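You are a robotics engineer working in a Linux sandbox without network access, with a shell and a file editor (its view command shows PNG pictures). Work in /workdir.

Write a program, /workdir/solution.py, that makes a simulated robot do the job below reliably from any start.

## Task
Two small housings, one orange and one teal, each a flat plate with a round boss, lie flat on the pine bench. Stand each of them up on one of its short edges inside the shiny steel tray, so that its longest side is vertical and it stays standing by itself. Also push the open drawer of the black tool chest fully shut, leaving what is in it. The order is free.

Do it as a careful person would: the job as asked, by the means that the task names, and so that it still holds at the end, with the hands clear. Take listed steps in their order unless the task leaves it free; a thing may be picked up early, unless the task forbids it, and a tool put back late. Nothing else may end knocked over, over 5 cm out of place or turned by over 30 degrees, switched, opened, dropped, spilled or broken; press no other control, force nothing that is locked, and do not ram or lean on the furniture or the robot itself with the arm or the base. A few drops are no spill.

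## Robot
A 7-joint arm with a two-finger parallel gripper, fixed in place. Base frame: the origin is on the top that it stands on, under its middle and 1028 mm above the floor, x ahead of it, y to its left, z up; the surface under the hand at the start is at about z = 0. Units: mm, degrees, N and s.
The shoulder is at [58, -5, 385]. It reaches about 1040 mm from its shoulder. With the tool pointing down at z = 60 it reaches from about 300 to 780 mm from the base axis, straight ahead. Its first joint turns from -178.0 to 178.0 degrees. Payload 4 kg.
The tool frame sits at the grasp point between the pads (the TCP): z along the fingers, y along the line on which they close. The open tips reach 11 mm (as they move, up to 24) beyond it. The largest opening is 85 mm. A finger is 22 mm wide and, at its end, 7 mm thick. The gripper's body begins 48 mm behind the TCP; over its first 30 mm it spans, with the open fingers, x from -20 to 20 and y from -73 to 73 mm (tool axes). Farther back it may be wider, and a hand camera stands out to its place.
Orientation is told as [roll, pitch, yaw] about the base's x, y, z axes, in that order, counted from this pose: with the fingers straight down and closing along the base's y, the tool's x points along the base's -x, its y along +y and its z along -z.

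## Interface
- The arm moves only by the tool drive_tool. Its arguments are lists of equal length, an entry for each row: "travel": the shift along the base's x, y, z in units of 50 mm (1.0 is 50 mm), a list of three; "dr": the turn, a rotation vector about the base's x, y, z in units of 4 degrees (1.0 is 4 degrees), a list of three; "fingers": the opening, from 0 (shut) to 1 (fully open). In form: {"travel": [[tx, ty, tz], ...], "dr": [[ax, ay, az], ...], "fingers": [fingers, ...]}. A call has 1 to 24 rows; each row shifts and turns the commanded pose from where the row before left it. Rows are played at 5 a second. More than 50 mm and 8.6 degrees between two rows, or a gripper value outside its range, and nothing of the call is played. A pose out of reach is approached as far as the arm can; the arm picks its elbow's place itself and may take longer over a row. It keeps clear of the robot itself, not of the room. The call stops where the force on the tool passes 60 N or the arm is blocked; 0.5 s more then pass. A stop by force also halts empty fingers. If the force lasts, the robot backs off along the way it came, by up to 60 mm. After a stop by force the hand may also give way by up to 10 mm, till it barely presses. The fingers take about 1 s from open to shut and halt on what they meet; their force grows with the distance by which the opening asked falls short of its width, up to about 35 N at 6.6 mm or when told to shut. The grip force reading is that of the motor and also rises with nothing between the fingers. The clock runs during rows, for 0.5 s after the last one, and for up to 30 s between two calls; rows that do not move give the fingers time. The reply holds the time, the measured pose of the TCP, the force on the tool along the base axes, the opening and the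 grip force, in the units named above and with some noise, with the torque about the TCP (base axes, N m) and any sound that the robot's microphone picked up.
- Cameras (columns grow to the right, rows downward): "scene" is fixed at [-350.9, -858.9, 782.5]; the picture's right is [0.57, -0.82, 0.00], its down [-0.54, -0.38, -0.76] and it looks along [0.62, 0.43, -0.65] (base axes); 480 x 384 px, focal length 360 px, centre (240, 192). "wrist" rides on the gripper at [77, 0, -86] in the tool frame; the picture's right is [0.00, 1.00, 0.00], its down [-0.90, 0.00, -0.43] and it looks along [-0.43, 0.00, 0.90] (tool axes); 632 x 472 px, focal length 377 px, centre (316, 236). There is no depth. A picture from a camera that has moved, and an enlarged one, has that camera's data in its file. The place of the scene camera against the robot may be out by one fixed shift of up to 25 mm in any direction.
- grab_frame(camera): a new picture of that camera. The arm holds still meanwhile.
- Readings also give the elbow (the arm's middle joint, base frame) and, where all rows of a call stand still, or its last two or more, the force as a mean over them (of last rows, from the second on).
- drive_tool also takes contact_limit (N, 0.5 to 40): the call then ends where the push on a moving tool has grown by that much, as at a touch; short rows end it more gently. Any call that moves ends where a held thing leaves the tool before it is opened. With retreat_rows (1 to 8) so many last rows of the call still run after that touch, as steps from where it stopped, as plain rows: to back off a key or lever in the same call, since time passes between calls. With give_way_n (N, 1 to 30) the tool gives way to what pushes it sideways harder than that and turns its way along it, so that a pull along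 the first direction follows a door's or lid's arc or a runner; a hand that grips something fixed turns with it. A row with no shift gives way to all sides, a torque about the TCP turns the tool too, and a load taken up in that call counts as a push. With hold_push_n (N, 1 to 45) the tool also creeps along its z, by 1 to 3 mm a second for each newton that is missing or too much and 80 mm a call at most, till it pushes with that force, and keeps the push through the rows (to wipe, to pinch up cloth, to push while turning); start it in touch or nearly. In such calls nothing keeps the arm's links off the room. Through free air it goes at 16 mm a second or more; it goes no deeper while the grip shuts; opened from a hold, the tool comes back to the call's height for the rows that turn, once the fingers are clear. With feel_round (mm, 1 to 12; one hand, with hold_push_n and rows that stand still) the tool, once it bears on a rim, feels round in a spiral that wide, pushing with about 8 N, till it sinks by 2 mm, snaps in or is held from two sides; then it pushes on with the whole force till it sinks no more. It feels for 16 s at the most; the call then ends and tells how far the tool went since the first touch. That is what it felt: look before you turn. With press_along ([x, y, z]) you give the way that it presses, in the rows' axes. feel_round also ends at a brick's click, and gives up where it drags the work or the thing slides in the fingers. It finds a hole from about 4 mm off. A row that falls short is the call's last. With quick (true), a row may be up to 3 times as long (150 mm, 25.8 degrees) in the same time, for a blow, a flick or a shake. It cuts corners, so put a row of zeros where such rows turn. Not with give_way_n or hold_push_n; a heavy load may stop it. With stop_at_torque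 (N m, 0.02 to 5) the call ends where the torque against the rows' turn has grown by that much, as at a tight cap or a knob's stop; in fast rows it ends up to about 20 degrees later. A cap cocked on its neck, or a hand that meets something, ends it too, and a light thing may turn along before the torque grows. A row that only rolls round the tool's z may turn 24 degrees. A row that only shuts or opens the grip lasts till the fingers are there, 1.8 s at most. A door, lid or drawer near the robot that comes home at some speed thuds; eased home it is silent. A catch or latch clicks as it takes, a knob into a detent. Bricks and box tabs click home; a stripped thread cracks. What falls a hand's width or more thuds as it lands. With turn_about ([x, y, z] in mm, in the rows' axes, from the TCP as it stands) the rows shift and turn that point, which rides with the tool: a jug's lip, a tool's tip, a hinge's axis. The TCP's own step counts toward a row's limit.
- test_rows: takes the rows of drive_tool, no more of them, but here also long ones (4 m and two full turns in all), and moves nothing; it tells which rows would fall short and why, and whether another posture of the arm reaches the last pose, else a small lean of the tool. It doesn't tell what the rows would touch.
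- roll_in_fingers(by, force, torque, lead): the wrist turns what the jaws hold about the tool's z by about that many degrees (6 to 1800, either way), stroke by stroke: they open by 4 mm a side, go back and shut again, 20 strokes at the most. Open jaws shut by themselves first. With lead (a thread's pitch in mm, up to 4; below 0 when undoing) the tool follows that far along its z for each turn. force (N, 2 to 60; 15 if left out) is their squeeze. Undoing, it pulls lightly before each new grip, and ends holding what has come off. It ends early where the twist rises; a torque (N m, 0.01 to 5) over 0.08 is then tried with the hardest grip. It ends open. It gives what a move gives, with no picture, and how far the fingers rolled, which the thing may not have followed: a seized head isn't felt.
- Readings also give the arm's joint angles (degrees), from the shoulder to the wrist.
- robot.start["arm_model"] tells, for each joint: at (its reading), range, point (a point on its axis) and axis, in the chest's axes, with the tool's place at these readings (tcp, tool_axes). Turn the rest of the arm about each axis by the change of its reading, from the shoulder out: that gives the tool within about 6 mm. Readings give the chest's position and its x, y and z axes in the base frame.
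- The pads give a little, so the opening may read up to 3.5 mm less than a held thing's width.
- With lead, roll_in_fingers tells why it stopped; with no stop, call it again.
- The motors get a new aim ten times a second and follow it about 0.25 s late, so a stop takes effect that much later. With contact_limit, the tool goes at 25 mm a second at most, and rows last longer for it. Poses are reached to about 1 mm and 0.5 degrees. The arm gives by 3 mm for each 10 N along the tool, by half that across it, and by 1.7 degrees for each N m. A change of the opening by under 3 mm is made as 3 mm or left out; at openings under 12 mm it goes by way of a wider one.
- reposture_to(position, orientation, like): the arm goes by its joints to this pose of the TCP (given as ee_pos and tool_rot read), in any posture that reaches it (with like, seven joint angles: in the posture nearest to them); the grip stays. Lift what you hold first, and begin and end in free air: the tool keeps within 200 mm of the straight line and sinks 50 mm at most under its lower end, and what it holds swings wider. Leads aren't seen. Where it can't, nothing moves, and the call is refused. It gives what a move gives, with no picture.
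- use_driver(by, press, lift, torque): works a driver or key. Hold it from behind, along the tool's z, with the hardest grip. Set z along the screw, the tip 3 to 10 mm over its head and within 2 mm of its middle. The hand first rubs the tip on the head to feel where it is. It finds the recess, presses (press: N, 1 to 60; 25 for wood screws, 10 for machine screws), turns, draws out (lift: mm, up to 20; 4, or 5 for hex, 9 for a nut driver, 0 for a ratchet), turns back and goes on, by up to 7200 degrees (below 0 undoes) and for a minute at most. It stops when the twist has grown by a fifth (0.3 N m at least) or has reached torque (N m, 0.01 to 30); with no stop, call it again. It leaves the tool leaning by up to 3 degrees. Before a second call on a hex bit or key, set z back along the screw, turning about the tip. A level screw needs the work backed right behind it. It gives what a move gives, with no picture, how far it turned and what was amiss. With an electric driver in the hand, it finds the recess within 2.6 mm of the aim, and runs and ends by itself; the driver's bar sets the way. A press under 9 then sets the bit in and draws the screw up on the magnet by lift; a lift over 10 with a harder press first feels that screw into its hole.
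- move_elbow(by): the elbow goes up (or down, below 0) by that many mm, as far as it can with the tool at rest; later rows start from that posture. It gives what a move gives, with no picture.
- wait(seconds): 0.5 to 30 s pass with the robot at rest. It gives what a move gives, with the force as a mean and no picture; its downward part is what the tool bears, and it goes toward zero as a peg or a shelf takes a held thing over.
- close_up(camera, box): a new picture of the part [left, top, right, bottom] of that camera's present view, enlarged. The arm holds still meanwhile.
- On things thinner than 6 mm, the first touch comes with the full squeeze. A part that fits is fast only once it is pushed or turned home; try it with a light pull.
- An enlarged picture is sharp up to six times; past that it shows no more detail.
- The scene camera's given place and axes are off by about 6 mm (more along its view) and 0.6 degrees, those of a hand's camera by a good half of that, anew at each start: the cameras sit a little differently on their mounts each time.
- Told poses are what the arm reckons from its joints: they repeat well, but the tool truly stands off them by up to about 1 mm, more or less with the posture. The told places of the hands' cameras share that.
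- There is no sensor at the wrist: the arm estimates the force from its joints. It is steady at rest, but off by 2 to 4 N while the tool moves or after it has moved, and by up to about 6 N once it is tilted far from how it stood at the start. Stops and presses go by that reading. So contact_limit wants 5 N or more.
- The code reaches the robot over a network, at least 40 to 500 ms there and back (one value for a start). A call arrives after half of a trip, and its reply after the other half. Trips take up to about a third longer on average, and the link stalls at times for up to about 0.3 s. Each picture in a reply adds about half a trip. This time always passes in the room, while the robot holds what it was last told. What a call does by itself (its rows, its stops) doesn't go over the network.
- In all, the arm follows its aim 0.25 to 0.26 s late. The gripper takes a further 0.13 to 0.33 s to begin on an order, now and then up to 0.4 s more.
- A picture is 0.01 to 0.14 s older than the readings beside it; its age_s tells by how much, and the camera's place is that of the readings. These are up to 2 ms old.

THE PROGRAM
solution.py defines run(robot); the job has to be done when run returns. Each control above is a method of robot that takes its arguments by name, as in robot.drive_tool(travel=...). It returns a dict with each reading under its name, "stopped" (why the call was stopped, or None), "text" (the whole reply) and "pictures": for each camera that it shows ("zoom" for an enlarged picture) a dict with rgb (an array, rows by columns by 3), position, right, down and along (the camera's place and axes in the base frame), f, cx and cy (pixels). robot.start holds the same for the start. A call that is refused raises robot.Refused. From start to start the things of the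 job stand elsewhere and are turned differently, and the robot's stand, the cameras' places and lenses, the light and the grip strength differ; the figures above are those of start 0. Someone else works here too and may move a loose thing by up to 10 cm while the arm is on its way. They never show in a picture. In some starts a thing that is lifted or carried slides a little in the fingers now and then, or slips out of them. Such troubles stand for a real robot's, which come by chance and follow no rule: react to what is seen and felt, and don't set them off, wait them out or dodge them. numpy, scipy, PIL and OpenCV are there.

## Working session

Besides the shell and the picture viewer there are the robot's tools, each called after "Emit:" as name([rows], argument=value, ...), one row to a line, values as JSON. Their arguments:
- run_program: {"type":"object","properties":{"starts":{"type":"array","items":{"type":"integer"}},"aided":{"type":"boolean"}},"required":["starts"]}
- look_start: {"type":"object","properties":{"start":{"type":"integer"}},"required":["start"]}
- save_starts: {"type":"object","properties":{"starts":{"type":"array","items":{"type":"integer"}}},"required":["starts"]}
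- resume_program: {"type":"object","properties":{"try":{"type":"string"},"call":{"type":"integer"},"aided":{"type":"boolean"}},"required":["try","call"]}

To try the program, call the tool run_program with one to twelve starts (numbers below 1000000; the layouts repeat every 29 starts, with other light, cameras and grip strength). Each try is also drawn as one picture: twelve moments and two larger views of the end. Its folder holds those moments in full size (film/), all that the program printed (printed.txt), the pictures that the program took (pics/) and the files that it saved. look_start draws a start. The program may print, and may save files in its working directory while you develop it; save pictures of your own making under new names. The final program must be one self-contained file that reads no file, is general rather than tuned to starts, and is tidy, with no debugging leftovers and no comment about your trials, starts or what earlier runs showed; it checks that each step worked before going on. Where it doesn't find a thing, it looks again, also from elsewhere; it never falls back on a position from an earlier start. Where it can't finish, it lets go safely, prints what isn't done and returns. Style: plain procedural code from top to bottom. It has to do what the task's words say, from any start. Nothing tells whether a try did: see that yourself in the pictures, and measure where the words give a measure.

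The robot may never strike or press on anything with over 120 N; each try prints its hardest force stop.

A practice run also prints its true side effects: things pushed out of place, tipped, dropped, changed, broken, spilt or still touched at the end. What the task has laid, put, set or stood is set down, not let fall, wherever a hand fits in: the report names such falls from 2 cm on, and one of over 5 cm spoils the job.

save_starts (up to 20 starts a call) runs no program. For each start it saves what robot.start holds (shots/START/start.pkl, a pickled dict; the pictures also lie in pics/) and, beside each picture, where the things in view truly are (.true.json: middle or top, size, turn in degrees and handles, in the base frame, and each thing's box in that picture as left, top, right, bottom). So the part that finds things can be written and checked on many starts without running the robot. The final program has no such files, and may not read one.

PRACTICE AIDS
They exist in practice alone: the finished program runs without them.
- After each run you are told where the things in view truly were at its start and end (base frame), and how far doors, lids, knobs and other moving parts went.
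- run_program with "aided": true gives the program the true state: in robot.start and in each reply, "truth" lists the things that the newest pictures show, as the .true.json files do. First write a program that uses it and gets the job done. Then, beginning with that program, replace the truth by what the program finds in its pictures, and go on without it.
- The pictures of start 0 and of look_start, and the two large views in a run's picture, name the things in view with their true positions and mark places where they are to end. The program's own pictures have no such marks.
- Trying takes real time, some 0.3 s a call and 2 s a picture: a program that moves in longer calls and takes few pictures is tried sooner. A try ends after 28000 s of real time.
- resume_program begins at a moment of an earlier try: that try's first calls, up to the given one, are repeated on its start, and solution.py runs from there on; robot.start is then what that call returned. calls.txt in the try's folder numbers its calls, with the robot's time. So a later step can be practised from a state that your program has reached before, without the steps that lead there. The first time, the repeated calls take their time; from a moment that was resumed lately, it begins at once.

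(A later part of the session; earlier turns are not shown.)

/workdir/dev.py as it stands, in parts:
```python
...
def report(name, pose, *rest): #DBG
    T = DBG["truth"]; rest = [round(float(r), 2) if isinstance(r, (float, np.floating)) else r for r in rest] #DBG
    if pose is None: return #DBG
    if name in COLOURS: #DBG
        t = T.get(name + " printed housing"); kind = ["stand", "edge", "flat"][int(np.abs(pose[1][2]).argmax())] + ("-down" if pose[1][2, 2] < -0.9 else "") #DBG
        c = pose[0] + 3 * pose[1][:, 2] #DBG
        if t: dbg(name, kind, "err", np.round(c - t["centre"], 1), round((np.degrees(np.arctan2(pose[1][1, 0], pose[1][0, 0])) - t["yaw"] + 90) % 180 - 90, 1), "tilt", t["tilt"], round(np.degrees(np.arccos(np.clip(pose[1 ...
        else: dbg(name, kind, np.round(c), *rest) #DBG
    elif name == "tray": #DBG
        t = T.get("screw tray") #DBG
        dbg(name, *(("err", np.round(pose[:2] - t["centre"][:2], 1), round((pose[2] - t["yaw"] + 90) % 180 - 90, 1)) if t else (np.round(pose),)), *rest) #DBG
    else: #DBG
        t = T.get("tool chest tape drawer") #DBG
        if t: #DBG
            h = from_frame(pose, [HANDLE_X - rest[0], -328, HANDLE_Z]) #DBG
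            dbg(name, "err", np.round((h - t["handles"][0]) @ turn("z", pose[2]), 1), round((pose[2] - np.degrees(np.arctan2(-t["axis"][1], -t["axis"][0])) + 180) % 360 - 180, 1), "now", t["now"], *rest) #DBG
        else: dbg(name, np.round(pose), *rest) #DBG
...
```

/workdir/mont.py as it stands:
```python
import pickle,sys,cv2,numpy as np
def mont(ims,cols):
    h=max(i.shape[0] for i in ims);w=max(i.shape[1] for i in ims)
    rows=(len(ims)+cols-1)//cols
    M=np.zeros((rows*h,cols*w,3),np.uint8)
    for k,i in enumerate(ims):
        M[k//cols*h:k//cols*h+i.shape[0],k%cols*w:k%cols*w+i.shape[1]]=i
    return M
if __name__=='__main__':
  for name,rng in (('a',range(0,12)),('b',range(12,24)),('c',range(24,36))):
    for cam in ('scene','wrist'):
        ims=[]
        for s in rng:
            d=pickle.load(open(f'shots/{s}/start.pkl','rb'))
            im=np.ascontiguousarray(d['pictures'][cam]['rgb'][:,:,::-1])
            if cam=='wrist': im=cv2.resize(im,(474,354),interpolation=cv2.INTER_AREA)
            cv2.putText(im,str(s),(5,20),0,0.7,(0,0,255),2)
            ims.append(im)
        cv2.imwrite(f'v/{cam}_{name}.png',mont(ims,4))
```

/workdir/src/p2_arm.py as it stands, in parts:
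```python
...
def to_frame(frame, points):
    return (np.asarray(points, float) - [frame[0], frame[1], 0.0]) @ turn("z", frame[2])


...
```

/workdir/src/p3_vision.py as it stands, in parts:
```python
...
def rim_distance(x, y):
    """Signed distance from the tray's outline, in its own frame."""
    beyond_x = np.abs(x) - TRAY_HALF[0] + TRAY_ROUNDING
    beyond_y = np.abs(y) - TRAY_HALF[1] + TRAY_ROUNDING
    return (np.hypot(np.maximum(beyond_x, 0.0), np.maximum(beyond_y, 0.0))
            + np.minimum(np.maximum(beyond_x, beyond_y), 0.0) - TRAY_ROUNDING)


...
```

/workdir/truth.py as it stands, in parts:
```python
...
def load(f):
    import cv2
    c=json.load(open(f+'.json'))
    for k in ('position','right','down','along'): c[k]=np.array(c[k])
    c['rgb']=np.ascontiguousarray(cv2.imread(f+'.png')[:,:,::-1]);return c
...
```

```bash
cd /workdir && sed -n '/^323 ROUND/,/^404/p' runs/016_start3/log.txt | cut -c1-170 && python3 show.py full 016_start3 347,353,362,378
```

```text
323 ROUND teal
323 route 1 [ -47.   39.    0.   91.   32.   55. -112.]
328 tray err [0.5 1. ] 0.7 1.0
328 orange stand err [-1.   1.5  0. ] 50.3 tilt 90 90.0 0.95
328 teal edge err [-0.  1.  0.] -0.1 tilt 90 90.0 0.81
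328 route 2 [-118.   68.  -30.   95.  -35.   46.  137.]
347 take teal 20.0 11.0 55
347 teal edge err [0.9 0.1 0. ] -0.5 tilt 90 90.0 0.83 sight [ 0.9 -0.9  0. ]
354 teal edge err [0.6 0.2 0. ] -0.3 tilt 90 90.0 0.71 sight [-0.3  0.2  0. ]
364   grip 22.8 20.9 [-0.8, -0.2, 1.7]
366   in hand [ 3.2 -0.7 -3.7] 0.9 0.7 22.8
366 teal edge err [-1.1 -1.6 -0.4] 1.0 tilt 90 89.9 0.7 held
366 route 2 [-92.  46.   0. 114. -62.  40. -31.] carry top 134 len 84 direct 55
378 set [-33.  -0.  29.] -35 37.9
378   in hand [ 0.8 -0.8 -4.6] -6.9 0.63 22.8
378 teal stand err [-0.6  1.6  1.4] 67.4 tilt 89 90.0 0.63 held
378   rim 0.13
378 route 1 [-89.  36.   0.  98. -34.  51. 112.] carry top 227 len 125 direct 123
389 orange flat err [  49.8 -133.  -161. ] 82.0 tilt 94 0.0 0.45 0.01 0.21 0.23 0.27 0.33 0.43
389 route 1 [-83.  49.   0. 104. -52.  46. -39.] carry top 227 len 150 direct 148
403 set [33.  0. 29.] -35 31.4
403   in hand [ 0.8 -0.8 -3.7] -7.9 0.64 23.1
403 teal stand err [-0.3  2.   0.8] -67.4 tilt 89 89.9 0.64 held
403   rim 0.12
403 route 2 [-89.  36.   0.  98. -34.  51. 112.] carry top 227 len 163 direct 148
415 orange flat-down err [  48.6    0.4 -157. ] 89.7 tilt 91 180.0 0.52 0.48
415 route 1 [-83.  49.   0. 104. -52.  46. -39.] carry top 228 len 149 direct 148
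427 set [33.  0. 29.] -35 31.5
427   in hand [ 0.9 -0.8 -4.2] -8.2 0.63 23.1
427 teal stand err [0.1 1.5 1.3] 59.9 tilt 89 90.0 0.63 held
427   rim 0.11
427 route 2 [-89.  36.   0.  98. -34.  51. 112.] carry top 227 len 157 direct 148
438 orange flat-down err [  47.9    0.3 -157. ] 89.5 tilt 91 180.0 0.53 0.34
438 route 1 [-83.  49.   0. 104. -52.  46. -39.] carry top 228 len 150 direct 148
450 set [33.  0. 29.] -35 31.5
451   touch True [-0.  -0.4 71.2] 22.8
452 route 1 [-81.  53.   0.  93. -40.  56. -39.] carry top 126 len 7 direct 4
454 set [33.  0. 29.] -35 34.2
455   touch True [ 0.2 -0.2 70. ] 22.8
456 route 1 [-80.  53.   0.  93. -40.  56. -40.] carry top 126 len 13 direct 13
457 set [45. -0. 29.] -35 32.0
459   touch True [ 0.8 -0.8 68.7] 22.8
460 route 2 [-132.   74.  -30.   70.  -17.   71.  131.] carry top 127 len 282 direct 279
476 set [-215.  -83.   20.] 55 66.9
482   touch True [ 0.4 -0.3  4.1] 22.8
490 route 1 [-124.   53.  -30.   69.   -1.   69.  104.]
494 orange stand err [ 1.8  0.1 -4. ] -16.6 tilt 90 90.0 0.58
494 teal stand err [-4.  -1.7  1. ] -89.2 tilt 90 90.0 0.55
494 route 1 [-144.   53.  -30.   85.  -11.   68.  127.]
504 orange edge err [1.2 0.6 0.4] 75.6 tilt 90 84.5 0.62
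504 teal stand err [ 3.2 -1.4  1. ] -88.9 tilt 90 90.0 0.53
504 ROUND orange
504 route 1 [-118.   50.  -30.   75.   -3.   62.   99.]
514 orange stand err [ 0.3 -1.1 -4. ] -15.7 tilt 90 90.0 0.59
514 teal edge err [-0.9  5.7 -4. ] 0.5 tilt 90 90.0 0.58
514 route 1 [-139.   49.  -30.   96.  -16.   59.  126.]
526 orange stand err [ 1.7 -0.  -4. ] -16.3 tilt 90 90.0 0.49
526 teal stand err [ 4.1 -1.9  1. ] -88.2 tilt 90 90.0 0.55
526 ROUND orange
526 route 1 [-118.   50.  -30.   75.   -3.   62.   99.]
535 orange stand err [ 0.6 -1.4 -4. ] -15.4 tilt 90 90.0 0.56
535 teal stand err [-3.8 -1.9  1. ] -90.0 tilt 90 90.0 0.56
535 route 1 [-139.   49.  -30.   96.  -16.   59.  126.]
546 orange stand err [ 2.3  0.4 -4. ] -16.3 tilt 90 90.0 0.55
546 teal stand err [ 4.2 -1.9  1. ] -86.4 tilt 90 90.0 0.47
546 ROUND teal
546 route 1 [-124.   53.  -30.   69.   -1.   69.  104.]
555 orange stand err [ 1.8 -1.2 -4. ] -15.1 tilt 90 90.0 0.58
555 teal stand err [ 4.3 -1.3  1. ] -86.7 tilt 90 90.0 0.45
555 route 1 [-144.   53.  -30.   85.  -11.   68.  127.]
564 orange stand err [ 3.1  0.6 -4. ] -16.0 tilt 90 90.0 0.56
564 teal edge err [ 1.5  5.6 -4. ] -1.6 tilt 90 90.0 0.48
564 ROUND orange
564 route 1 [-118.   50.  -30.   75.   -3.   62.   99.]
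573 orange stand err [ 0.7 -1.4 -4. ] -15.4 tilt 90 90.0 0.6 0.11
573 teal edge err [-0.2 -1.2 -4. ] 0.4 tilt 90 90.0 0.65
573 route 1 [-103.   54.    0.   90.  -40.   57.  -41.]
597 take orange 20.0 11.0 -35
597 orange stand err [ 8.   0.7 -4. ] -13.6 tilt 90 90.0 0.53 sight [7.4 2.2 0. ]
604 orange stand err [13.6  1.1 -4. ] -11.3 tilt 90 90.0 0.41 sight [5.7 0.3 0. ]
614   grip 23.1 20.7 [0.4, 0.8, 1.8]
614   not ready [0. 0. 0.]
621 route 1 [-124.   43.  -30.   90.   -7.   47.   87.]
631 orange stand err [-0.  -0.2 -4. ] -16.7 tilt 90 90.0 0.62
631 teal edge err [-1.4 -1.7 -4. ] -0.2 tilt 90 90.0 0.66
648 route 1 [-100.   47.  -30.   94.   30.   47.   -3.]
653 DRAG orange 111 [ 15. -26.   0.] 0
660   touch True [ 0.1 -0.5  3.9] 0.0
660   pressing [1.4, 0.5, 3.0]
663   dragged [-2.0, 0.6, 3.1] False
668 route 1 [-118.   51.  -30.   75.   -3.   62.   99.]
676 orange stand err [ 0.3 -1.8 -4. ] -15.8 tilt 90 90.0 0.64 0.11
676 teal stand err [-4.9 -2.3  1. ] 88.8 tilt 90 90.0 0.57
676 route 1 [-81.  48.   0.  92.   0.  40.  -5.]
698 take orange 40.0 11.0 0
698 orange stand err [-0.5  3.3 -4. ] -17.2 tilt 90 90.0 0.69 sight [-0.8  5.1  0. ]
705 orange stand err [ 0.4  4.1 -4. ] -17.7 tilt 90 90.0 0.53 sight [0.8 0.8 0. ]
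708   not ready [-0.4 -0.8 12.8]
714 route 1 [-105.   41.    0.   89.  -32.   53.  105.]
722 tray err [ 1. -1.] 0.1 1.0
722 orange stand err [-0.5  0.6  0. ] -16.8 tilt 90 90.0 0.79
722 teal edge err [-0.2  0.1  0. ] 0.2 tilt 90 90.0 0.86
722 ROUND teal
722 route 1 [-108.   24.    0.  123.  -48.   32.  109.]
731 tray err [ 0.5 -1. ] 0.1 0.96
731 orange stand err [-1.3  0.5  0. ] -16.8 tilt 90 90.0 0.88
731 teal edge err [-0.   0.6  0. ] 0.2 tilt 90 90.0 0.7
731 route 1 [-132.   73.  -30.   72.  -20.   68.  130.]
741 take teal 20.0 11.0 55
741 teal edge err [0.5 6.7 0. ] -0.2 tilt 90 90.0 0.58 sight [0.5 6.1 0. ]
748 teal edge err [0.2 6.5 0. ] 0.0 tilt 90 90.0 0.49 sight [-0.3 -0.2  0. ]
758   grip 22.8 20.8 [-0.4, 0.0, 3.4]
760   in hand [-35.9   2.2  28.9] 6.7 0.18 22.8
760 teal edge err [-0.7 -1.2 -0.6] 0.2 tilt 90 90.1 0.18 held
760 route 1 [-114.   53.    0.   92.  -37.   59.  -37.] carry top 125 len 59 direct 47
771 set [-33.  -0.  29.] -35 41.2
771   in hand [ 3.5 -1.2 -5.7] 20.4 0.16 22.8
771 teal stand err [-0.3  2.1  0.3] 46.1 tilt 89 90.1 0.16 held
771   rim 0.13
771 route 1 [-132.   42.  -30.   94.   -8.   48.   94.] carry top 227 len 114 direct 114
782 orange flat-down err [   0.3 -138.  -161. ] -87.4 tilt 91 180.0 0.45 0.21 0.43 0.43
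782 route 1 [-107.   51.    0.   98.  -42.   53.  -37.] carry top 227 len 146 direct 145
793 set [33.  0. 29.] -35 30.3
793   in hand [ 1.5 -1.3 -2.9] 13.4 0.14 22.8
793 teal stand err [0.  1.9 0.4] 27.2 tilt 89 90.1 0.14 held
793   rim 0.15
793 route 1 [-113.   38.    0.   95.  -32.   54.  114.] carry top 227 len 151 direct 150
805 orange flat-down err [   1.  -139.2 -162. ] -87.1 tilt 91 180.0 0.46 0.2 0.21 0.46
805 route 1 [-107.   51.    0.   98.  -42.   53.  -37.] carry top 227 len 148 direct 146
818 set [33.  0. 29.] -35 30.2
818   in hand [ 2.3 -1.5 -3.6] 17.2 0.18 22.8
818 teal stand err [-0.3  1.7  0.4] -1.0 tilt 89 90.2 0.18 held
818   rim 0.14
818 route 1 [-113.   38.    0.   95.  -32.   54.  114.] carry top 227 len 151 direct 150
830 orange flat-down err [  46.4  -15.2 -158. ] -77.9 tilt 91 180.0 0.46 0.2 0.44
830 route 1 [-107.   51.    0.   98.  -42.   53.  -37.] carry top 228 len 148 direct 146
842 set [33.  0. 29.] -35 30.2
843   touch True [ 0.8  0.2 67.6] 22.8
844 route 1 [-101.   57.    0.   82.  -26.   69.  -30.] carry top 125 len 18 direct 12
846 set [33. 18. 29.] -35 33.7
848   touch True [ 1.1  0.4 67.4] 22.8
848 route 1 [-93.  62.   0.  68. -13.  83. -18.] carry top 125 len 10 direct 8
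850 set [33. 18. 29.] -35 33.6
852   touch True [ 0.7 -0.3 67.4] 22.8
853 route 2 [-104.   68.  -30.   93.  -32.   48.  136.] carry top 182 len 282 direct 235
870 set [280.  50.  20.] 55 65.9
876   touch True [ 1.2 -0.3  3.9] 22.8
885 route 1 [-56.  31.  30. 114. -61.  43. 109.]
891 orange stand err [ 0.1  1.  -4. ] -17.5 tilt 90 90.0 0.68
891 teal edge err [-0.4 -0.9 -4. ] 0.4 tilt 90 90.0 0.7
905 DRAG teal 0 [ 15. -26.   0.] None
908 route 1 [-40.  20.  30. 133. -72.  30. 112.]
912 orange stand err [ 0.3  0.9 -4. ] -16.6 tilt 90 90.0 0.74
912 teal edge err [-0.6 -1.2 -4. ] 0.4 tilt 90 90.0 0.67
926 DRAG teal 0 [ 15. -26.   0.] None
930 route 1 [-56.  30.  30. 115. -61.  43. 110.]
933 orange stand err [ 0.   0.6 -4. ] -16.9 tilt 90 90.0 0.74
933 teal edge err [-0.4 -1.2 -4. ] 0.4 tilt 90 90.0 0.66
933 ROUND orange
933 route 1 [-39.  25.  30. 124. -63.  41. 117.]
943 orange stand err [-0.   1.5 -4. ] -19.0 tilt 90 90.0 0.52
943 teal edge err [-0.9 -2.1 -4. ] -0.5 tilt 90 90.0 0.66
943 route 1 [-85.  40.   0. 109. -63.  47. 136.]
953 orange stand err [ 0.9  0.3 -4. ] -16.7 tilt 90 90.0 0.73
953 teal edge err [ 0.2 -1.  -4. ] 0.2 tilt 90 90.0 0.63
953 route 1 [-45.  47.   0.  93.  -0.  40.  68.]
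973 take orange 20.0 11.0 0
973 orange stand err [-3.2 -1.2 -4. ] -16.5 tilt 90 90.0 0.85 sight [-4.  -1.4  0. ]
979 orange stand err [-4.4 -1.7 -4. ] -18.5 tilt 90 90.0 0.76 sight [-1.4 -0.5  0. ]
989   grip 22.8 20.4 [1.6, -0.7, -0.6]
991   in hand [-4.5 -1.6 -2.9] -14.6 0.65 22.8
991 orange stand err [ 0.6 -0.5 -3.5] 3.8 tilt 90 90.2 0.65 held
991 route 2 [-64.  45.  30. 105. -34.  39.  72.] carry top 157 len 375 direct 322
996 set [33.  0. 29.] 0 30.3
996   in hand [-0.8 -1.4 -4.9] 1.6 0.73 22.8
996 orange stand err [-0.1 -0.7 -4.4] 34.4 tilt 90 90.1 0.73 held
996   rim 0.06
996 route 1 [-92.  27.  30. 121. -51.  53. 138.] carry top 227 len 152 direct 149
1002 route 1 [-64.  45.  30. 105. -34.  39. 132.] carry top 227 len 159 direct 159
1006 set [33.  0. 29.] 0 32.4
1006   in hand [ 2.7 -1.6 -2.3] 3.9 0.36 22.8
1006 orange stand err [ 0.7 -1.1 -4.2] 24.5 tilt 91 90.2 0.36 held
1006   rim 0.1
1006 route 1 [-92.  27.  30. 121. -51.  53. 138.] carry top 227 len 150 direct 148
1010 route 1 [-64.  45.  30. 105. -34.  39. 132.] carry top 226 len 159 direct 159
1014 set [33.  0. 29.] 0 32.4
1014   in hand [ 1.9 -2.  -4. ] 2.1 0.36 22.8
1014 orange stand err [ 1.1 -1.4 -4.5] 27.0 tilt 91 90.1 0.36 held
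1014   rim 0.11
1014 route 1 [-92.  27.  30. 121. -51.  53. 138.] carry top 227 len 151 direct 148
1018 route 1 [-64.  45.  30. 105. -34.  39. 132.] carry top 226 len 159 direct 158
1022 set [33.  0. 29.] 0 32.4
1029   touch True [-0.5  0.1 -4. ] 22.8
1036 route 1 [-90.  39.  30.  98. -51.  62. 126.]
1040 tray err [ 1.5 -1. ] -0.4 1.0
1040 orange stand err [-0.5 -0.3  0. ] -1.3 tilt 90 90.0 0.93
1040 teal edge err [-1.3  0.3  0. ] -0.2 tilt 90 90.0 0.9
1040 route 1 [-94.  45.   0. 100. -21.  43. 129.]
1052 take orange 20.0 11.0 15
1052 orange stand err [-0.7 -0.3  0. ] -2.3 tilt 90 90.0 0.71 sight [-0.2 -0.   0. ]
1059 orange stand err [-0.9 -0.4  0. ] -2.2 tilt 90 90.0 0.69 sight [-0.3 -0.1  0. ]
1069   grip 22.8 20.6 [1.1, 0.4, 1.0]
1071   in hand [-14.1  -0.4  10.9] -3.9 0.37 22.8
1071 orange stand err [-0.1 -1.7  0.3] -1.0 tilt 90 90.2 0.37 held
1071 route 1 [-100.   42.    0.  108.  -22.   39.  135.] carry top 126 len 60 direct 60
1073 set [33.  0. 29.] 15 44.3
1073   in hand [ 0.3 -1.4 -0.5] -0.4 0.58 22.8
1073 orange stand err [-0.5 -1.7 -0.4] 9.9 tilt 90 90.1 0.58 held
1073   rim 0.11
1073 route 1 [-122.   31.    0.  108.  -26.   58.  139.] carry top 227 len 150 direct 150
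1077 route 1 [-107.   45.    0.  101.  -18.   44.  138.] carry top 227 len 122 direct 121
1080 set [-33.  -0.  29.] 15 33.7
1080   in hand [-14.7  -0.4   6.8] -18.7 0.34 22.8
1080 orange stand err [-0.6 -1.3 -0.4] 33.0 tilt 90 90.1 0.34 held
1080   rim 0.07
1080 route 1 [-120.   36.    0.   97.  -31.   55.  120.] carry top 227 len 119 direct 119
1085 tray err [-14.   -8.5] 0.6 0.78
1085 route 1 [-131.   43.  -30.  119.   24.   40.  141.] carry top 227 len 133 direct 114
1090 set [-33.  -0.  29.] 15 32.0
1090   in hand [-10.1  -0.4   9.8] 18.2 0.5 22.8
1090 orange stand err [ 0.8 -1.7 -0.5] 52.4 tilt 90 90.0 0.5 held
1090   rim 0.1
1090 route 1 [-140.   31.    0.  108.  -26.   57.  138.] carry top 227 len 162 direct 155
1096 route 1 [-131.   43.  -30.  119.   24.   40.  141.] carry top 227 len 168 direct 154
1100 set [-33.  -0.  29.] 15 31.5
1107   touch True [-0.  -0.3  0.2] 22.8
1114 route 1 [-136.   30.    0.  111.  -28.   54.  136.]
1120 tray err [ 2. -1.] 0.4 0.86
1120 orange stand err [-0.6 -0.3  0. ] -34.0 tilt 90 90.0 0.8
1120 teal edge err [ 2.2 -3.   0. ] -9.9 tilt 90 90.0 0.67
1120 route 1 [-131.   43.  -30.  119.   24.   40.  141.]
1136 take orange 20.0 11.0 15
1136 orange stand err [-0.1 -0.4  0. ] -33.4 tilt 90 90.0 0.84 sight [ 0.5 -0.   0. ]
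1143 orange stand err [-0.5 -0.5  0. ] -33.4 tilt 90 90.0 0.81 sight [-0.4 -0.1  0. ]
1153   grip 22.8 20.6 [1.0, -0.7, 0.1]
1155   in hand [ 1.7 -1.7 -1.1] -1.3 0.76 22.8
1155 orange stand err [ 1.1 -1.5  0.1] 6.2 tilt 90 90.1 0.76 held
1155 route 1 [-142.   43.  -30.  117.   23.   41.  138.] carry top 126 len 58 direct 58
1157 set [33.  0. 29.] 15 44.7
1157   in hand [ 1.6 -1.7 -0.9] -1.3 0.58 22.8
1157 orange stand err [-0.3 -1.5  0. ] 3.0 tilt 90 90.4 0.58 held
1157   rim 0.12
1157 route 1 [-151.   27.    0.  118.  -23.   56.  148.] carry top 227 len 144 direct 129
1163 route 1 [-141.   48.  -30.  104.   22.   49.  141.] carry top 227 len 131 direct 121
1167 set [-33.  -0.  29.] 15 35.4
1167   in hand [-8.7 -0.8  9.6] 16.1 0.5 22.8
1167 orange stand err [ 0.4 -2.2 -0.4] 28.6 tilt 90 90.1 0.5 held
1167   rim 0.07
1167 route 1 [-141.   36.    0.   97.  -25.   62.  136.] carry top 227 len 131 direct 121
1172 route 1 [-141.   48.  -30.  104.   22.   49.  141.] carry top 227 len 159 direct 150
1176 set [-33.  -0.  29.] 15 34.9
1176   in hand [-11.4  -0.6   9.8] 21.5 0.51 22.8
1176 orange stand err [ 1.2 -1.8 -0.6] 79.4 tilt 90 90.0 0.51 held
1176   rim 0.07
1176 route 1 [-141.   36.    0.   97.  -25.   62.  136.] carry top 227 len 132 direct 122
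1182 route 1 [-141.   48.  -30.  104.   22.   49.  141.] carry top 227 len 160 direct 151
1186 set [-33.  -0.  29.] 15 34.9
1193   touch True [ 0.  -0.5 -0.1] 22.8
1196   SOUND heard: thud, thud
1200 route 1 [-140.   40.    0.   90.  -24.   65.  133.]
1206 route 1 [-73.  -5.   0. 107.  -1.  53.   2.]
1215 route 1 [-37.  -6.   0. 107.  -1.  53.   2.]
1218 route 1 [ -1.  -6.   0. 108.  -1.  53.   2.]
1220 route 1 [ 35.  -6.   0. 108.  -0.  53.   1.]
1223 route 1 [ 72.  -6.   0. 108.   0.  53.  -0.]
1226 orange stand err [1022.8  696.3 1043. ] 59.6 tilt 180 90.0 0.49 0.38
1226 route 1 [106.  -6.   0. 108.   0.  53.  -1.]
1232 route 1 [ 54.  -6.   0. 108.  -0.  53.   0.]
1236 route 1 [ 17.  -6.   0. 108.  -1.  53.   1.]
1238 route 2 [-19.  -6.   0. 108.  -1.  53.   2.]
1242 route 1 [-55.  -5.   0. 107.  -1.  53.   2.]
1245 route 1 [-106.   -5.    0.  107.   -0.   53.    1.]
1249 orange stand err [1018.3  695.2 1043. ] 62.8 tilt 180 90.0 0.51 0.37
1249 ROUND teal
1249 route 1 [ -84.   34.    0.  102.   33.   52. -119.]
1268 route 1 [ -81.   22.    0.  127.   30.   49. -143.]
1272 orange flat err [ 341.4  119.4 1028. ] -29.0 tilt 180 0.0 0.51 0.46 0.51
< truncated lines 278-643 >
...4.   34.    0.  102.   33.   52. -119.]
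2833 route 1 [ -81.   22.    0.  127.   30.   49. -143.]
2837 route 1 [-73.  -5.   0. 107.  -1.  53.   2.]
2846 route 1 [-37.  -6.   0. 107.  -1.  53.   2.]
2849 route 1 [ -1.  -6.   0. 108.  -1.  53.   2.]
2852 route 1 [ 35.  -6.   0. 108.  -0.  53.   1.]
2854 route 1 [ 72.  -6.   0. 108.   0.  53.  -0.]
2857 orange stand err [1022.5  696.  1043. ] 60.0 tilt 180 90.0 0.5 0.38
2857 route 1 [106.  -6.   0. 108.   0.  53.  -1.]
2863 route 1 [ 54.  -6.   0. 108.  -0.  53.   0.]
2866 route 1 [ 17.  -6.   0. 108.  -1.  53.   1.]
2868 route 2 [-19.  -6.   0. 108.  -1.  53.   2.]
2872 route 1 [-55.  -5.   0. 107.  -1.  53.   2.]
2875 route 1 [-106.   -5.    0.  107.   -0.   53.    1.]
2879 orange stand err [1018.5  695.4 1043. ] 61.4 tilt 180 90.0 0.52 0.36
2879 route 1 [ -84.   34.    0.  102.   33.   52. -119.]
2897 route 1 [ -81.   22.    0.  127.   30.   49. -143.]
2901 route 1 [-73.  -5.   0. 107.  -1.  53.   2.]
2910 route 1 [-37.  -6.   0. 107.  -1.  53.   2.]
2912 route 1 [ -1.  -6.   0. 108.  -1.  53.   2.]
2915 route 1 [ 35.  -6.   0. 108.  -0.  53.   1.]
2918 route 1 [ 72.  -6.   0. 108.   0.  53.  -0.]
2920 orange stand err [1022.5  696.6 1043. ] 60.0 tilt 180 90.0 0.47 0.38
2920 route 1 [106.  -6.   0. 108.   0.  53.  -1.]
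2926 route 1 [ 54.  -6.   0. 108.  -0.  53.   0.]
2929 route 1 [ 17.  -6.   0. 108.  -1.  53.   1.]
2932 route 2 [-19.  -6.   0. 108.  -1.  53.   2.]
2936 route 1 [-55.  -5.   0. 107.  -1.  53.   2.]
2938 route 1 [-106.   -5.    0.  107.   -0.   53.    1.]
2942 orange stand err [1018.4  694.7 1043. ] 62.2 tilt 180 90.0 0.51 0.36
2942 route 1 [ -84.   34.    0.  102.   33.   52. -119.]
2961 route 1 [ -81.   22.    0.  127.   30.   49. -143.]
2965 route 1 [-73.  -5.   0. 107.  -1.  53.   2.]
2974 route 1 [-37.  -6.   0. 107.  -1.  53.   2.]
2977 route 1 [ -1.  -6.   0. 108.  -1.  53.   2.]
2980 route 1 [ 35.  -6.   0. 108.  -0.  53.   1.]
2983 route 1 [ 72.  -6.   0. 108.   0.  53.  -0.]
2985 orange stand err [1022.6  696.6 1043. ] 59.8 tilt 180 90.0 0.48 0.33 0.38
2985 route 1 [106.  -6.   0. 108.   0.  53.  -1.]
2991 route 1 [ 54.  -6.   0. 108.  -0.  53.   0.]
2994 route 1 [ 17.  -6.   0. 108.  -1.  53.   1.]
2997 route 2 [-19.  -6.   0. 108.  -1.  53.   2.]
3001 route 1 [-55.  -5.   0. 107.  -1.  53.   2.]
3004 route 1 [-106.   -5.    0.  107.   -0.   53.    1.]
3008 orange stand err [1018.   694.4 1043. ] 62.0 tilt 180 90.0 0.5 0.33 0.35
3008 route 1 [ -84.   34.    0.  102.   33.   52. -119.]
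3026 route 1 [ -81.   22.    0.  127.   30.   49. -143.]
3030 route 1 [-73.  -5.   0. 107.  -1.  53.   2.]
3039 route 1 [-37.  -6.   0. 107.  -1.  53.   2.]
3042 route 1 [ -1.  -6.   0. 108.  -1.  53.   2.]
3044 route 1 [ 35.  -6.   0. 108.  -0.  53.   1.]
3047 route 1 [ 72.  -6.   0. 108.   0.  53.  -0.]
3050 orange stand err [1022.5  695.7 1043. ] 60.0 tilt 180 90.0 0.49 0.33 0.37
3050 route 1 [106.  -6.   0. 108.   0.  53.  -1.]
3055 route 1 [ 54.  -6.   0. 108.  -0.  53.   0.]
3058 route 1 [ 17.  -6.   0. 108.  -1.  53.   1.]
3061 route 2 [-19.  -6.   0. 108.  -1.  53.   2.]
3065 route 1 [-55.  -5.   0. 107.  -1.  53.   2.]
3068 route 1 [-106.   -5.    0.  107.   -0.   53.    1.]
3072 orange stand err [1018.4  694.6 1043. ] 61.8 tilt 180 90.0 0.51 0.33 0.37
3072 route 1 [ -84.   34.    0.  102.   33.   52. -119.]
3088 route 1 [ -81.   22.    0.  127.   30.   49. -143.]
3092 route 1 [-73.  -5.   0. 107.  -1.  53.   2.]
3101 route 1 [-37.  -6.   0. 107.  -1.  53.   2.]
3104 route 1 [ -1.  -6.   0. 108.  -1.  53.   2.]
3106 route 1 [ 35.  -6.   0. 108.  -0.  53.   1.]
3109 route 1 [ 72.  -6.   0. 108.   0.  53.  -0.]
3112 orange stand err [1022.   696.5 1043. ] 62.7 tilt 180 90.0 0.5 0.33 0.39
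3112 route 1 [106.  -6.   0. 108.   0.  53.  -1.]
3117 route 1 [ 54.  -6.   0. 108.  -0.  53.   0.]
3120 route 1 [ 17.  -6.   0. 108.  -1.  53.   1.]
3123 route 2 [-19.  -6.   0. 108.  -1.  53.   2.]
3126 route 1 [-55.  -5.   0. 107.  -1.  53.   2.]
3129 route 1 [-106.   -5.    0.  107.   -0.   53.    1.]
3133 orange stand err [1018.1  694.6 1043. ] 61.9 tilt 180 90.0 0.51 0.33 0.35
3133 ROUND orange
3133 route 1 [  39.   35.  -30.  136.   86.   57. -163.]
3152 orange flat-down err [ 954.6  685.7 1028. ] 61.6 tilt 180 180.0 0.33 0.28
3152 route 2 [ -58.   24.   30.  127.   17.   44. -127.]
3163 orange flat err [ 341.9  118.6 1028. ] -29.5 tilt 180 0.0 0.43
3163 route 1 [-73.  -5.   0. 107.  -1.  53.   2.]
3171 route 1 [-37.  -6.   0. 107.  -1.  53.   2.]
3174 route 1 [ -1.  -6.   0. 108.  -1.  53.   2.]
3177 route 1 [ 35.  -6.   0. 108.  -0.  53.   1.]
3179 route 1 [ 72.  -6.   0. 108.   0.  53.  -0.]
3182 orange stand err [1022.3  695.7 1043. ] 59.5 tilt 180 90.0 0.5 0.39
3182 route 1 [106.  -6.   0. 108.   0.  53.  -1.]
3187 route 1 [ 54.  -6.   0. 108.  -0.  53.   0.]
3190 route 1 [ 17.  -6.   0. 108.  -1.  53.   1.]
3193 route 2 [-19.  -6.   0. 108.  -1.  53.   2.]
3196 route 1 [-55.  -5.   0. 107.  -1.  53.   2.]
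3199 route 1 [-106.   -5.    0.  107.   -0.   53.    1.]
3203 orange stand err [1018.4  695.4 1043. ] 62.6 tilt 180 90.0 0.51 0.35
3203 ROUND teal
3203 route 1 [ -84.   34.    0.  102.   33.   52. -119.]
3220 route 1 [ -81.   22.    0.  127.   30.   49. -143.]
3224 route 1 [-73.  -5.   0. 107.  -1.  53.   2.]
3233 route 1 [-37.  -6.   0. 107.  -1.  53.   2.]
3235 route 1 [ -1.  -6.   0. 108.  -1.  53.   2.]
3238 route 1 [ 35.  -6.   0. 108.  -0.  53.   1.]
3241 route 1 [ 72.  -6.   0. 108.   0.  53.  -0.]
3243 orange stand err [1022.1  696.7 1043. ] 62.9 tilt 180 90.0 0.49 0.39
3243 route 1 [106.  -6.   0. 108.   0.  53.  -1.]
3248 route 1 [ 54.  -6.   0. 108.  -0.  53.   0.]
3252 route 1 [ 17.  -6.   0. 108.  -1.  53.   1.]
3255 route 2 [-19.  -6.   0. 108.  -1.  53.   2.]
3258 route 1 [-55.  -5.   0. 107.  -1.  53.   2.]
3261 route 1 [-106.   -5.    0.  107.   -0.   53.    1.]
3265 orange stand err [1018.5  693.9 1043. ] 63.0 tilt 180 90.0 0.5 0.36
3265 ROUND orange
3265 route 1 [  39.   35.  -30.  136.   86.   57. -163.]
3281 orange flat-down err [ 954.5  685.7 1028. ] 60.9 tilt 180 180.0 0.34 0.27
3281 route 2 [ -58.   24.   30.  127.   17.   44. -127.]
3292 route 1 [-73.  -5.   0. 107.  -1.  53.   2.]
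3300 route 1 [-37.  -6.   0. 107.  -1.  53.   2.]
3303 route 1 [ -1.  -6.   0. 108.  -1.  53.   2.]
3306 route 1 [ 35.  -6.   0. 108.  -0.  53.   1.]
3308 route 1 [ 72.  -6.   0. 108.   0.  53.  -0.]
3311 orange stand err [1021.9  696.4 1043. ] 61.5 tilt 180 90.0 0.48 0.4
3311 route 1 [106.  -6.   0. 108.   0.  53.  -1.]
3316 route 1 [ 54.  -6.   0. 108.  -0.  53.   0.]
3319 route 1 [ 17.  -6.   0. 108.  -1.  53.   1.]
3322 route 2 [-19.  -6.   0. 108.  -1.  53.   2.]
3326 route 1 [-55.  -5.   0. 107.  -1.  53.   2.]
3328 route 1 [-106.   -5.    0.  107.   -0.   53.    1.]
3333 orange stand err [1018.3  694.1 1043. ] 61.6 tilt 180 90.0 0.5 0.35
3333 ROUND teal
3333 route 1 [ -84.   34.    0.  102.   33.   52. -119.]
3346 route 1 [ -81.   22.    0.  127.   30.   49. -143.]
3350 orange flat err [ 342.4  118.2 1032. ] -29.2 tilt 180 0.0 0.38 0.07
3350 route 1 [-73.  -5.   0. 107.  -1.  53.   2.]
3359 route 1 [-37.  -6.   0. 107.  -1.  53.   2.]
3362 route 1 [ -1.  -6.   0. 108.  -1.  53.   2.]
3365 route 1 [ 35.  -6.   0. 108.  -0.  53.   1.]
3367 route 1 [ 72.  -6.   0. 108.   0.  53.  -0.]
3370 orange stand err [1022.4  696.8 1043. ] 63.2 tilt 180 90.0 0.49 0.38
3370 route 1 [106.  -6.   0. 108.   0.  53.  -1.]
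3375 route 1 [ 54.  -6.   0. 108.  -0.  53.   0.]
3378 route 1 [ 17.  -6.   0. 108.  -1.  53.   1.]
3381 route 2 [-19.  -6.   0. 108.  -1.  53.   2.]
3385 route 1 [-55.  -5.   0. 107.  -1.  53.   2.]
3387 route 1 [-106.   -5.    0.  107.   -0.   53.    1.]
3391 orange stand err [1018.8  695.3 1043. ] 61.6 tilt 180 90.0 0.49 0.37
3391 ROUND orange
3391 route 1 [  39.   36.  -30.  135.   86.   57. -162.]
3408 orange flat-down err [ 954.4  685.6 1028. ] 60.8 tilt 180 180.0 0.33 0.26
3408 route 2 [ -58.   24.   30.  127.   17.   44. -127.]
3419 orange flat-down err [ 360.5  487.2 1028. ] -50.0 tilt 180 180.0 0.08
3419 route 1 [-73.  -5.   0. 107.  -1.  53.   2.]
3428 route 1 [-37.  -6.   0. 107.  -1.  53.   2.]
3431 route 1 [ -1.  -6.   0. 108.  -1.  53.   2.]
3433 route 1 [ 35.  -6.   0. 108.  -0.  53.   1.]
3436 route 1 [ 72.  -6.   0. 108.   0.  53.  -0.]
3438 orange stand err [1023.1  696.7 1043. ] 60.2 tilt 180 90.0 0.49 0.33 0.38
3438 route 1 [106.  -6.   0. 108.   0.  53.  -1.]
3444 route 1 [ 54.  -6.   0. 108.  -0.  53.   0.]
3448 route 1 [ 17.  -6.   0. 108.  -1.  53.   1.]
3450 route 2 [-19.  -6.   0. 108.  -1.  53.   2.]
3454 route 1 [-55.  -5.   0. 107.  -1.  53.   2.]
3457 route 1 [-106.   -5.    0.  107.   -0.   53.    1.]
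3461 orange stand err [1018.9  695.2 1043. ] 61.6 tilt 180 90.0 0.52 0.33 0.36
3461 ROUND teal
3461 route 1 [ -84.   34.    0.  102.   33.   52. -119.]
3478 route 1 [ -81.   22.    0.  127.   30.   49. -143.]
3482 route 1 [-73.  -5.   0. 107.  -1.  53.   2.]
3491 route 1 [-37.  -6.   0. 107.  -1.  53.   2.]
3494 route 1 [ -1.  -6.   0. 108.  -1.  53.   2.]
3497 route 1 [ 35.  -6.   0. 108.  -0.  53.   1.]
3500 route 1 [ 72.  -6.   0. 108.   0.  53.  -0.]
3502 orange stand err [1022.8  696.2 1043. ] 60.0 tilt 180 90.0 0.5 0.38
3502 route 1 [106.  -6.   0. 108.   0.  53.  -1.]
3507 route 1 [ 54.  -6.   0. 108.  -0.  53.   0.]
3511 route 1 [ 17.  -6.   0. 108.  -1.  53.   1.]
3513 route 2 [-19.  -6.   0. 108.  -1.  53.   2.]
3517 route 1 [-55.  -5.   0. 107.  -1.  53.   2.]
3520 route 1 [-106.   -5.    0.  107.   -0.   53.    1.]
3524 orange stand err [1018.7  694.8 1043. ] 62.5 tilt 180 90.0 0.51 0.36
3524 ROUND orange
3524 route 1 [  39.   36.  -30.  135.   86.   57. -163.]
3543 orange flat-down err [ 954.8  685.5 1028. ] 61.9 tilt 180 180.0 0.33 0.27
3543 route 2 [ -58.   24.   30.  127.   17.   44. -127.]
3554 route 1 [-73.  -5.   0. 107.  -1.  53.   2.]
3562 route 1 [-37.  -6.   0. 107.  -1.  53.   2.]
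3565 route 1 [ -1.  -6.   0. 108.  -1.  53.   2.]
3568 route 1 [ 35.  -6.   0. 108.  -0.  53.   1.]
3570 route 1 [ 72.  -6.   0. 108.   0.  53.  -0.]
3573 orange stand err [1021.9  695.8 1043. ] 62.0 tilt 180 90.0 0.49 0.32 0.39
3573 route 1 [106.  -6.   0. 108.   0.  53.  -1.]
3578 route 1 [ 54.  -6.   0. 108.  -0.  53.   0.]
3581 route 1 [ 17.  -6.   0. 108.  -1.  53.   1.]
3584 route 2 [-19.  -6.   0. 108.  -1.  53.   2.]
3587 route 1 [-55.  -5.   0. 107.  -1.  53.   2.]
3590 route 1 [-106.   -5.    0.  107.   -0.   53.    1.]
3594 orange stand err [1017.9  694.3 1043. ] 61.6 tilt 180 90.0 0.51 0.32 0.35
3594 ROUND teal
3594 route 1 [ -84.   34.    0.  102.   33.   52. -119.]
3610 route 1 [ -81.   22.    0.  127.   30.   49. -143.]
3614 orange flat err [ 341.8  118.9 1028. ] -29.6 tilt 180 0.0 0.47
3614 route 1 [-73.  -5.   0. 107.  -1.  53.   2.]
3623 route 1 [-37.  -6.   0. 107.  -1.  53.   2.]
3625 route 1 [ -1.  -6.   0. 108.  -1.  53.   2.]
3628 route 1 [ 35.  -6.   0. 108.  -0.  53.   1.]
3631 route 1 [ 72.  -6.   0. 108.   0.  53.  -0.]
3633 orange stand err [1022.7  695.  1043. ] 63.9 tilt 180 90.0 0.49 0.38
3633 route 1 [106.  -6.   0. 108.   0.  53.  -1.]
3638 route 1 [ 54.  -6.   0. 108.  -0.  53.   0.]
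3641 route 1 [ 17.  -6.   0. 108.  -1.  53.   1.]
3644 route 2 [-19.  -6.   0. 108.  -1.  53.   2.]
3648 route 1 [-55.  -5.   0. 107.  -1.  53.   2.]
3651 route 1 [-106.   -5.    0.  107.   -0.   53.    1.]
3655 orange stand err [1018.5  694.2 1043. ] 60.8 tilt 180 90.0 0.5 0.36
3655 ROUND orange
3655 route 1 [  39.   35.  -30.  136.   86.   57. -163.]
3671 orange flat-down err [ 954.6  685.3 1028. ] 61.2 tilt 180 180.0 0.33 0.27
3671 route 2 [ -58.   24.   30.  127.   17.   44. -127.]
3683 route 1 [-73.  -5.   0. 107.  -1.  53.   2.]
3691 route 1 [-37.  -6.   0. 107.  -1.  53.   2.]
3693 route 1 [ -1.  -6.   0. 108.  -1.  53.   2.]
3696 route 1 [ 35.  -6.   0. 108.  -0.  53.   1.]
3699 route 1 [ 72.  -6.   0. 108.   0.  53.  -0.]
3701 orange stand err [1022.3  696.3 1043. ] 61.3 tilt 180 90.0 0.51 0.32 0.38
3701 route 1 [106.  -6.   0. 108.   0.  53.  -1.]
3708 route 1 [ 54.  -6.   0. 108.  -0.  53.   0.]
3712 route 1 [ 17.  -6.   0. 108.  -1.  53.   1.]
3715 route 2 [-19.  -6.   0. 108.  -1.  53.   2.]
3718 route 1 [-55.  -5.   0. 107.  -1.  53.   2.]
3721 route 1 [-106.   -5.    0.  107.   -0.   53.    1.]
3725 orange stand err [1018.5  695.5 1043. ] 61.5 tilt 180 90.0 0.52 0.32 0.36
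3725 ROUND teal
3725 route 1 [ -84.   34.    0.  102.   33.   52. -119.]
3741 route 1 [ -81.   22.    0.  127.   30.   49. -143.]
3745 route 1 [-73.  -5.   0. 107.  -1.  53.   2.]
3754 route 1 [-37.  -6.   0. 107.  -1.  53.   2.]
3756 route 1 [ -1.  -6.   0. 108.  -1.  53.   2.]
3759 route 1 [ 35.  -6.   0. 108.  -0.  53.   1.]
3762 route 1 [ 72.  -6.   0. 108.   0.  53.  -0.]
3764 orange stand err [1022.3  696.5 1043. ] 62.6 tilt 180 90.0 0.48 0.38
3764 route 1 [106.  -6.   0. 108.   0.  53.  -1.]
3770 route 1 [ 54.  -6.   0. 108.  -0.  53.   0.]
3773 route 1 [ 17.  -6.   0. 108.  -1.  53.   1.]
3776 route 2 [-19.  -6.   0. 108.  -1.  53.   2.]
3780 route 1 [-55.  -5.   0. 107.  -1.  53.   2.]
3782 route 1 [-106.   -5.    0.  107.   -0.   53.    1.]
3787 orange stand err [1017.9  694.  1043. ] 62.7 tilt 180 90.0 0.49 0.36
3787 ROUND orange
3787 route 1 [  39.   35.  -30.  136.   86.   57. -163.]
3803 orange flat-down err [ 954.7  685.7 1028. ] 62.3 tilt 180 180.0 0.33 0.27
3803 route 2 [ -58.   24.   30.  127.   17.   44. -127.]
3814 route 1 [-73.  -5.   0. 107.  -1.  53.   2.]
3822 route 1 [-37.  -6.   0. 107.  -1.  53.   2.]
3825 route 1 [ -1.  -6.   0. 108.  -1.  53.   2.]
3828 route 1 [ 35.  -6.   0. 108.  -0.  53.   1.]
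3830 route 1 [ 72.  -6.   0. 108.   0.  53.  -0.]
3833 orange stand err [1022.4  696.3 1043. ] 61.3 tilt 180 90.0 0.48 0.38
3833 route 1 [106.  -6.   0. 108.   0.  53.  -1.]
3838 route 1 [ 54.  -6.   0. 108.  -0.  53.   0.]
3842 route 1 [ 17.  -6.   0. 108.  -1.  53.   1.]
3844 route 2 [-19.  -6.   0. 108.  -1.  53.   2.]
3848 route 1 [-55.  -5.   0. 107.  -1.  53.   2.]
3851 route 1 [-106.   -5.    0.  107.   -0.   53.    1.]
3855 orange stand err [1018.2  693.9 1043. ] 61.6 tilt 180 90.0 0.5 0.35
3855 ROUND teal
3855 route 1 [ -84.   34.    0.  102.   33.   52. -119.]
3868 route 1 [ -81.   22.    0.  127.   30.   49. -143.]
3872 route 1 [-73.  -5.   0. 107.  -1.  53.   2.]
3881 route 1 [-37.  -6.   0. 107.  -1.  53.   2.]
3884 route 1 [ -1.  -6.   0. 108.  -1.  53.   2.]
3886 route 1 [ 35.  -6.   0. 108.  -0.  53.   1.]
3889 route 1 [ 72.  -6.   0. 108.   0.  53.  -0.]
3892 orange stand err [1022.8  696.4 1043. ] 60.6 tilt 180 90.0 0.49 0.35 0.38
3892 route 1 [106.  -6.   0. 108.   0.  53.  -1.]
3898 route 1 [ 54.  -6.   0. 108.  -0.  53.   0.]
3901 route 1 [ 17.  -6.   0. 108.  -1.  53.   1.]
3903 route 2 [-19.  -6.   0. 108.  -1.  53.   2.]
3907 route 1 [-55.  -5.   0. 107.  -1.  53.   2.]
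3910 route 1 [-106.   -5.    0.  107.   -0.   53.    1.]
3914 orange stand err [1018.4  695.7 1043. ] 61.0 tilt 180 90.0 0.51 0.35 0.35
3914 TOSS end [False, False]
3914 END
```

View /workdir/v/a.png

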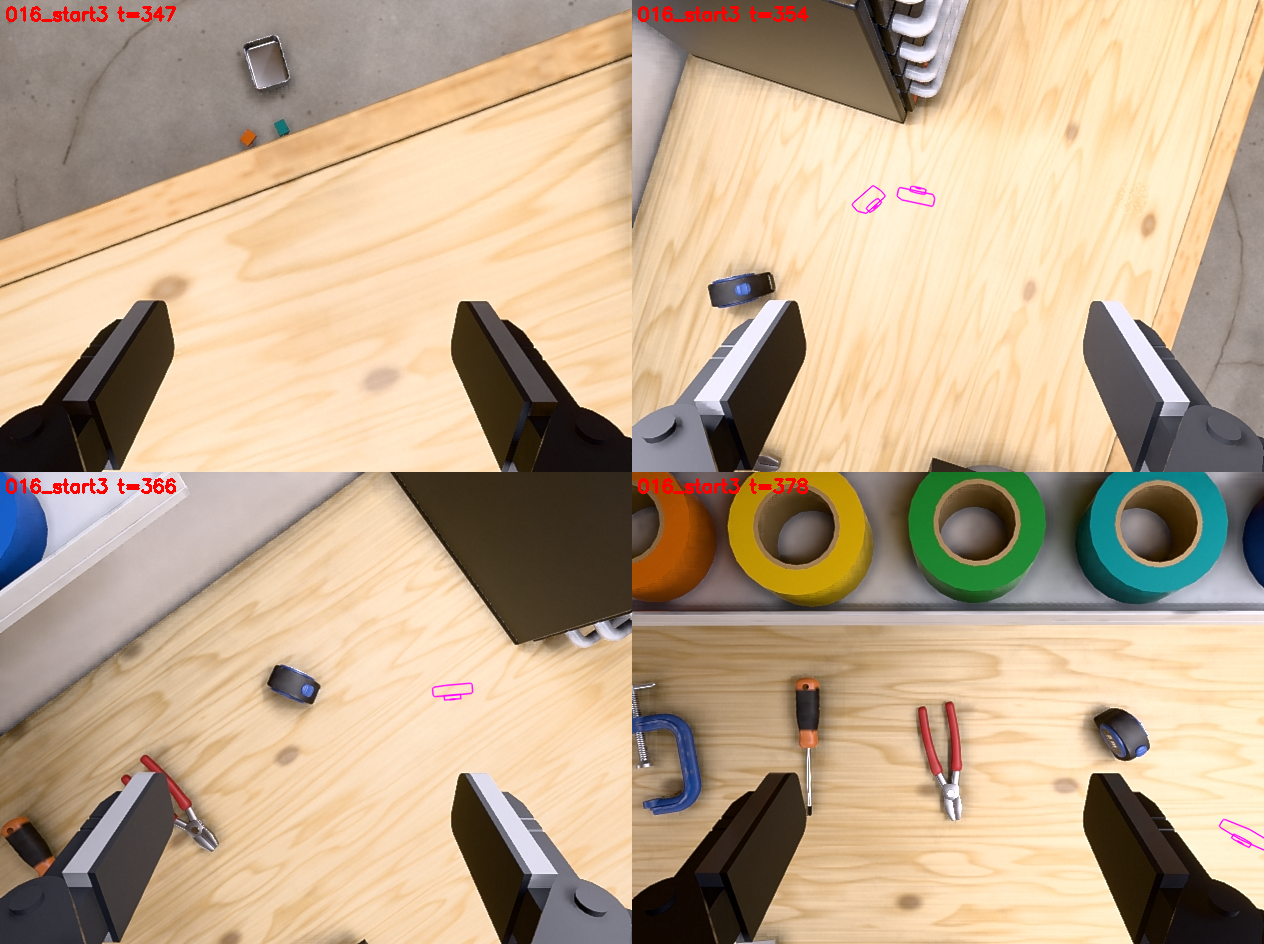

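```bash
cd /workdir && ls runs/016_start3/pics | wc -l && python3 - <<'EOF'
from t2 import *
L=pickle.load(open('runs/016_start3/log.pkl','rb'))
for l in L:
    if abs(l['t']-354)<1.5 or abs(l['t']-366)<1.5:
        tcp,tool,w=l['hand'];tray=l['world']['tray']
        pads=S.to_frame(tray,tcp+np.array([[0,w/2,15],[0,-w/2,15]])@tool.T)
        print(round(l['t']),'width',w,'pad faces, distance outside the rim:',np.round(S.rim_distance(pads[:,0],pads[:,1]),1), [(t['name'],t['centre']) for t in l['truth'] if 'tray' in t['name'] and 'centre' in t])
EOF
```

```text
1480
354 width 42.4 pad faces, distance outside the rim: [  5.4 -36.8] [('screw tray', [270.0, -410.0, 20.0])]
366 width 22.8 pad faces, distance outside the rim: [ -4.4 -27.1] [('screw tray', [264.0, -403.0, 95.0])]
```

```bash
cd /workdir && cat > drags.py <<'EOF'
from t2 import *
import sys,re
for d in sys.argv[1:]:
    L=pickle.load(open(d+'/log.pkl','rb'))
    def state(ls,c):
        for l in ls:
            T={t['name']:t for t in l['truth'] if 'centre' in t and 'top' not in t}
            if c+' printed housing' in T:
                h=T[c+' printed housing'];tr=T.get('screw tray')
                return np.array(h['centre']),h['tilt'],h['yaw'],(tr and (*tr['centre'][:2],tr['yaw']))
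    for line in open(d+'/log.txt'):
        if 'DRAG' in line and 'None' not in line:
            t,_,c=line.split()[:3];t=float(t)
            a=state([l for l in L if l['t']<=t][::-1],c);b=state([l for l in L if l['t']>t],c)
            print(d[-7:],line.strip(),'| moved',np.round(b[0]-a[0]),'tilt',a[1],b[1],'| in tray',a[3] and np.round(S.to_frame(a[3],a[0])),'yaw',a[3] and round((a[2]-a[3][2])%180),'tray moved',a[3] and b[3] and np.round(np.subtract(b[3],a[3])))
EOF
python3 drags.py runs/016_start0 runs/016_start7
```

```text
_start0 400 DRAG teal 194 [-15.  26.   0.] 0 | moved [-9. 14.  0.] tilt 90 90 | in tray [-62. -37.  29.] yaw 38 tray moved [-1.  6.  2.]
_start0 436 DRAG teal 205 [-15.  26.   0.] 0 | moved [-7. 12.  0.] tilt 90 90 | in tray [-56. -43.  29.] yaw 44 tray moved [-3. 10.  4.]
_start0 473 DRAG teal 223 [-26.  15.   0.] 0 | moved [-11.   7.   0.] tilt 90 90 | in tray [-55. -42.  29.] yaw 43 tray moved [-7.  6.  2.]
_start0 595 DRAG teal 215 [ -8. -29.   0.] 0 | moved [ -8. -27.   0.] tilt 90 90 | in tray [-52. -41.  29.] yaw 68 tray moved [0. 0. 0.]
_start0 866 DRAG teal 232 [ 8. 29.  0.] 0 | moved [  6.  21. -10.] tilt 90 180 | in tray [-16.  39.  24.] yaw 152 tray moved [0. 0. 0.]
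_start7 125 DRAG orange 44 [30.  0.  0.] 30 | moved [29. -1.  0.] tilt 0 0 | in tray [-263. -142.   10.] yaw 43 tray moved [0. 0. 0.]
_start7 160 DRAG orange 50 [ 21. -21.   0.] 30 | moved [ 20. -21.   0.] tilt 0 0 | in tray [-262. -113.   10.] yaw 43 tray moved [0. 0. 0.]
_start7 694 DRAG teal 149 [-29.   8.   0.] 30 | moved [-5.  8.  0.] tilt 109 90 | in tray [-57.  33.  24.] yaw 84 tray moved [0. 0. 0.]
_start7 738 DRAG teal 204 [-30.   0.   0.] 0 | moved [-30.   0.   0.] tilt 90 90 | in tray [-65.  28.  24.] yaw 89 tray moved [0. 0. 0.]
_start7 822 DRAG teal 196 [-26. -15.   0.] 0 | moved [-27. -15.   0.] tilt 90 90 | in tray [-65.  -2.  24.] yaw 90 tray moved [0. 0. 0.]
_start7 854 DRAG teal 187 [26. 15.  0.] 0 | moved [25. 14.  0.] tilt 90 90 | in tray [-50. -29.  24.] yaw 90 tray moved [0. 0. 0.]
```

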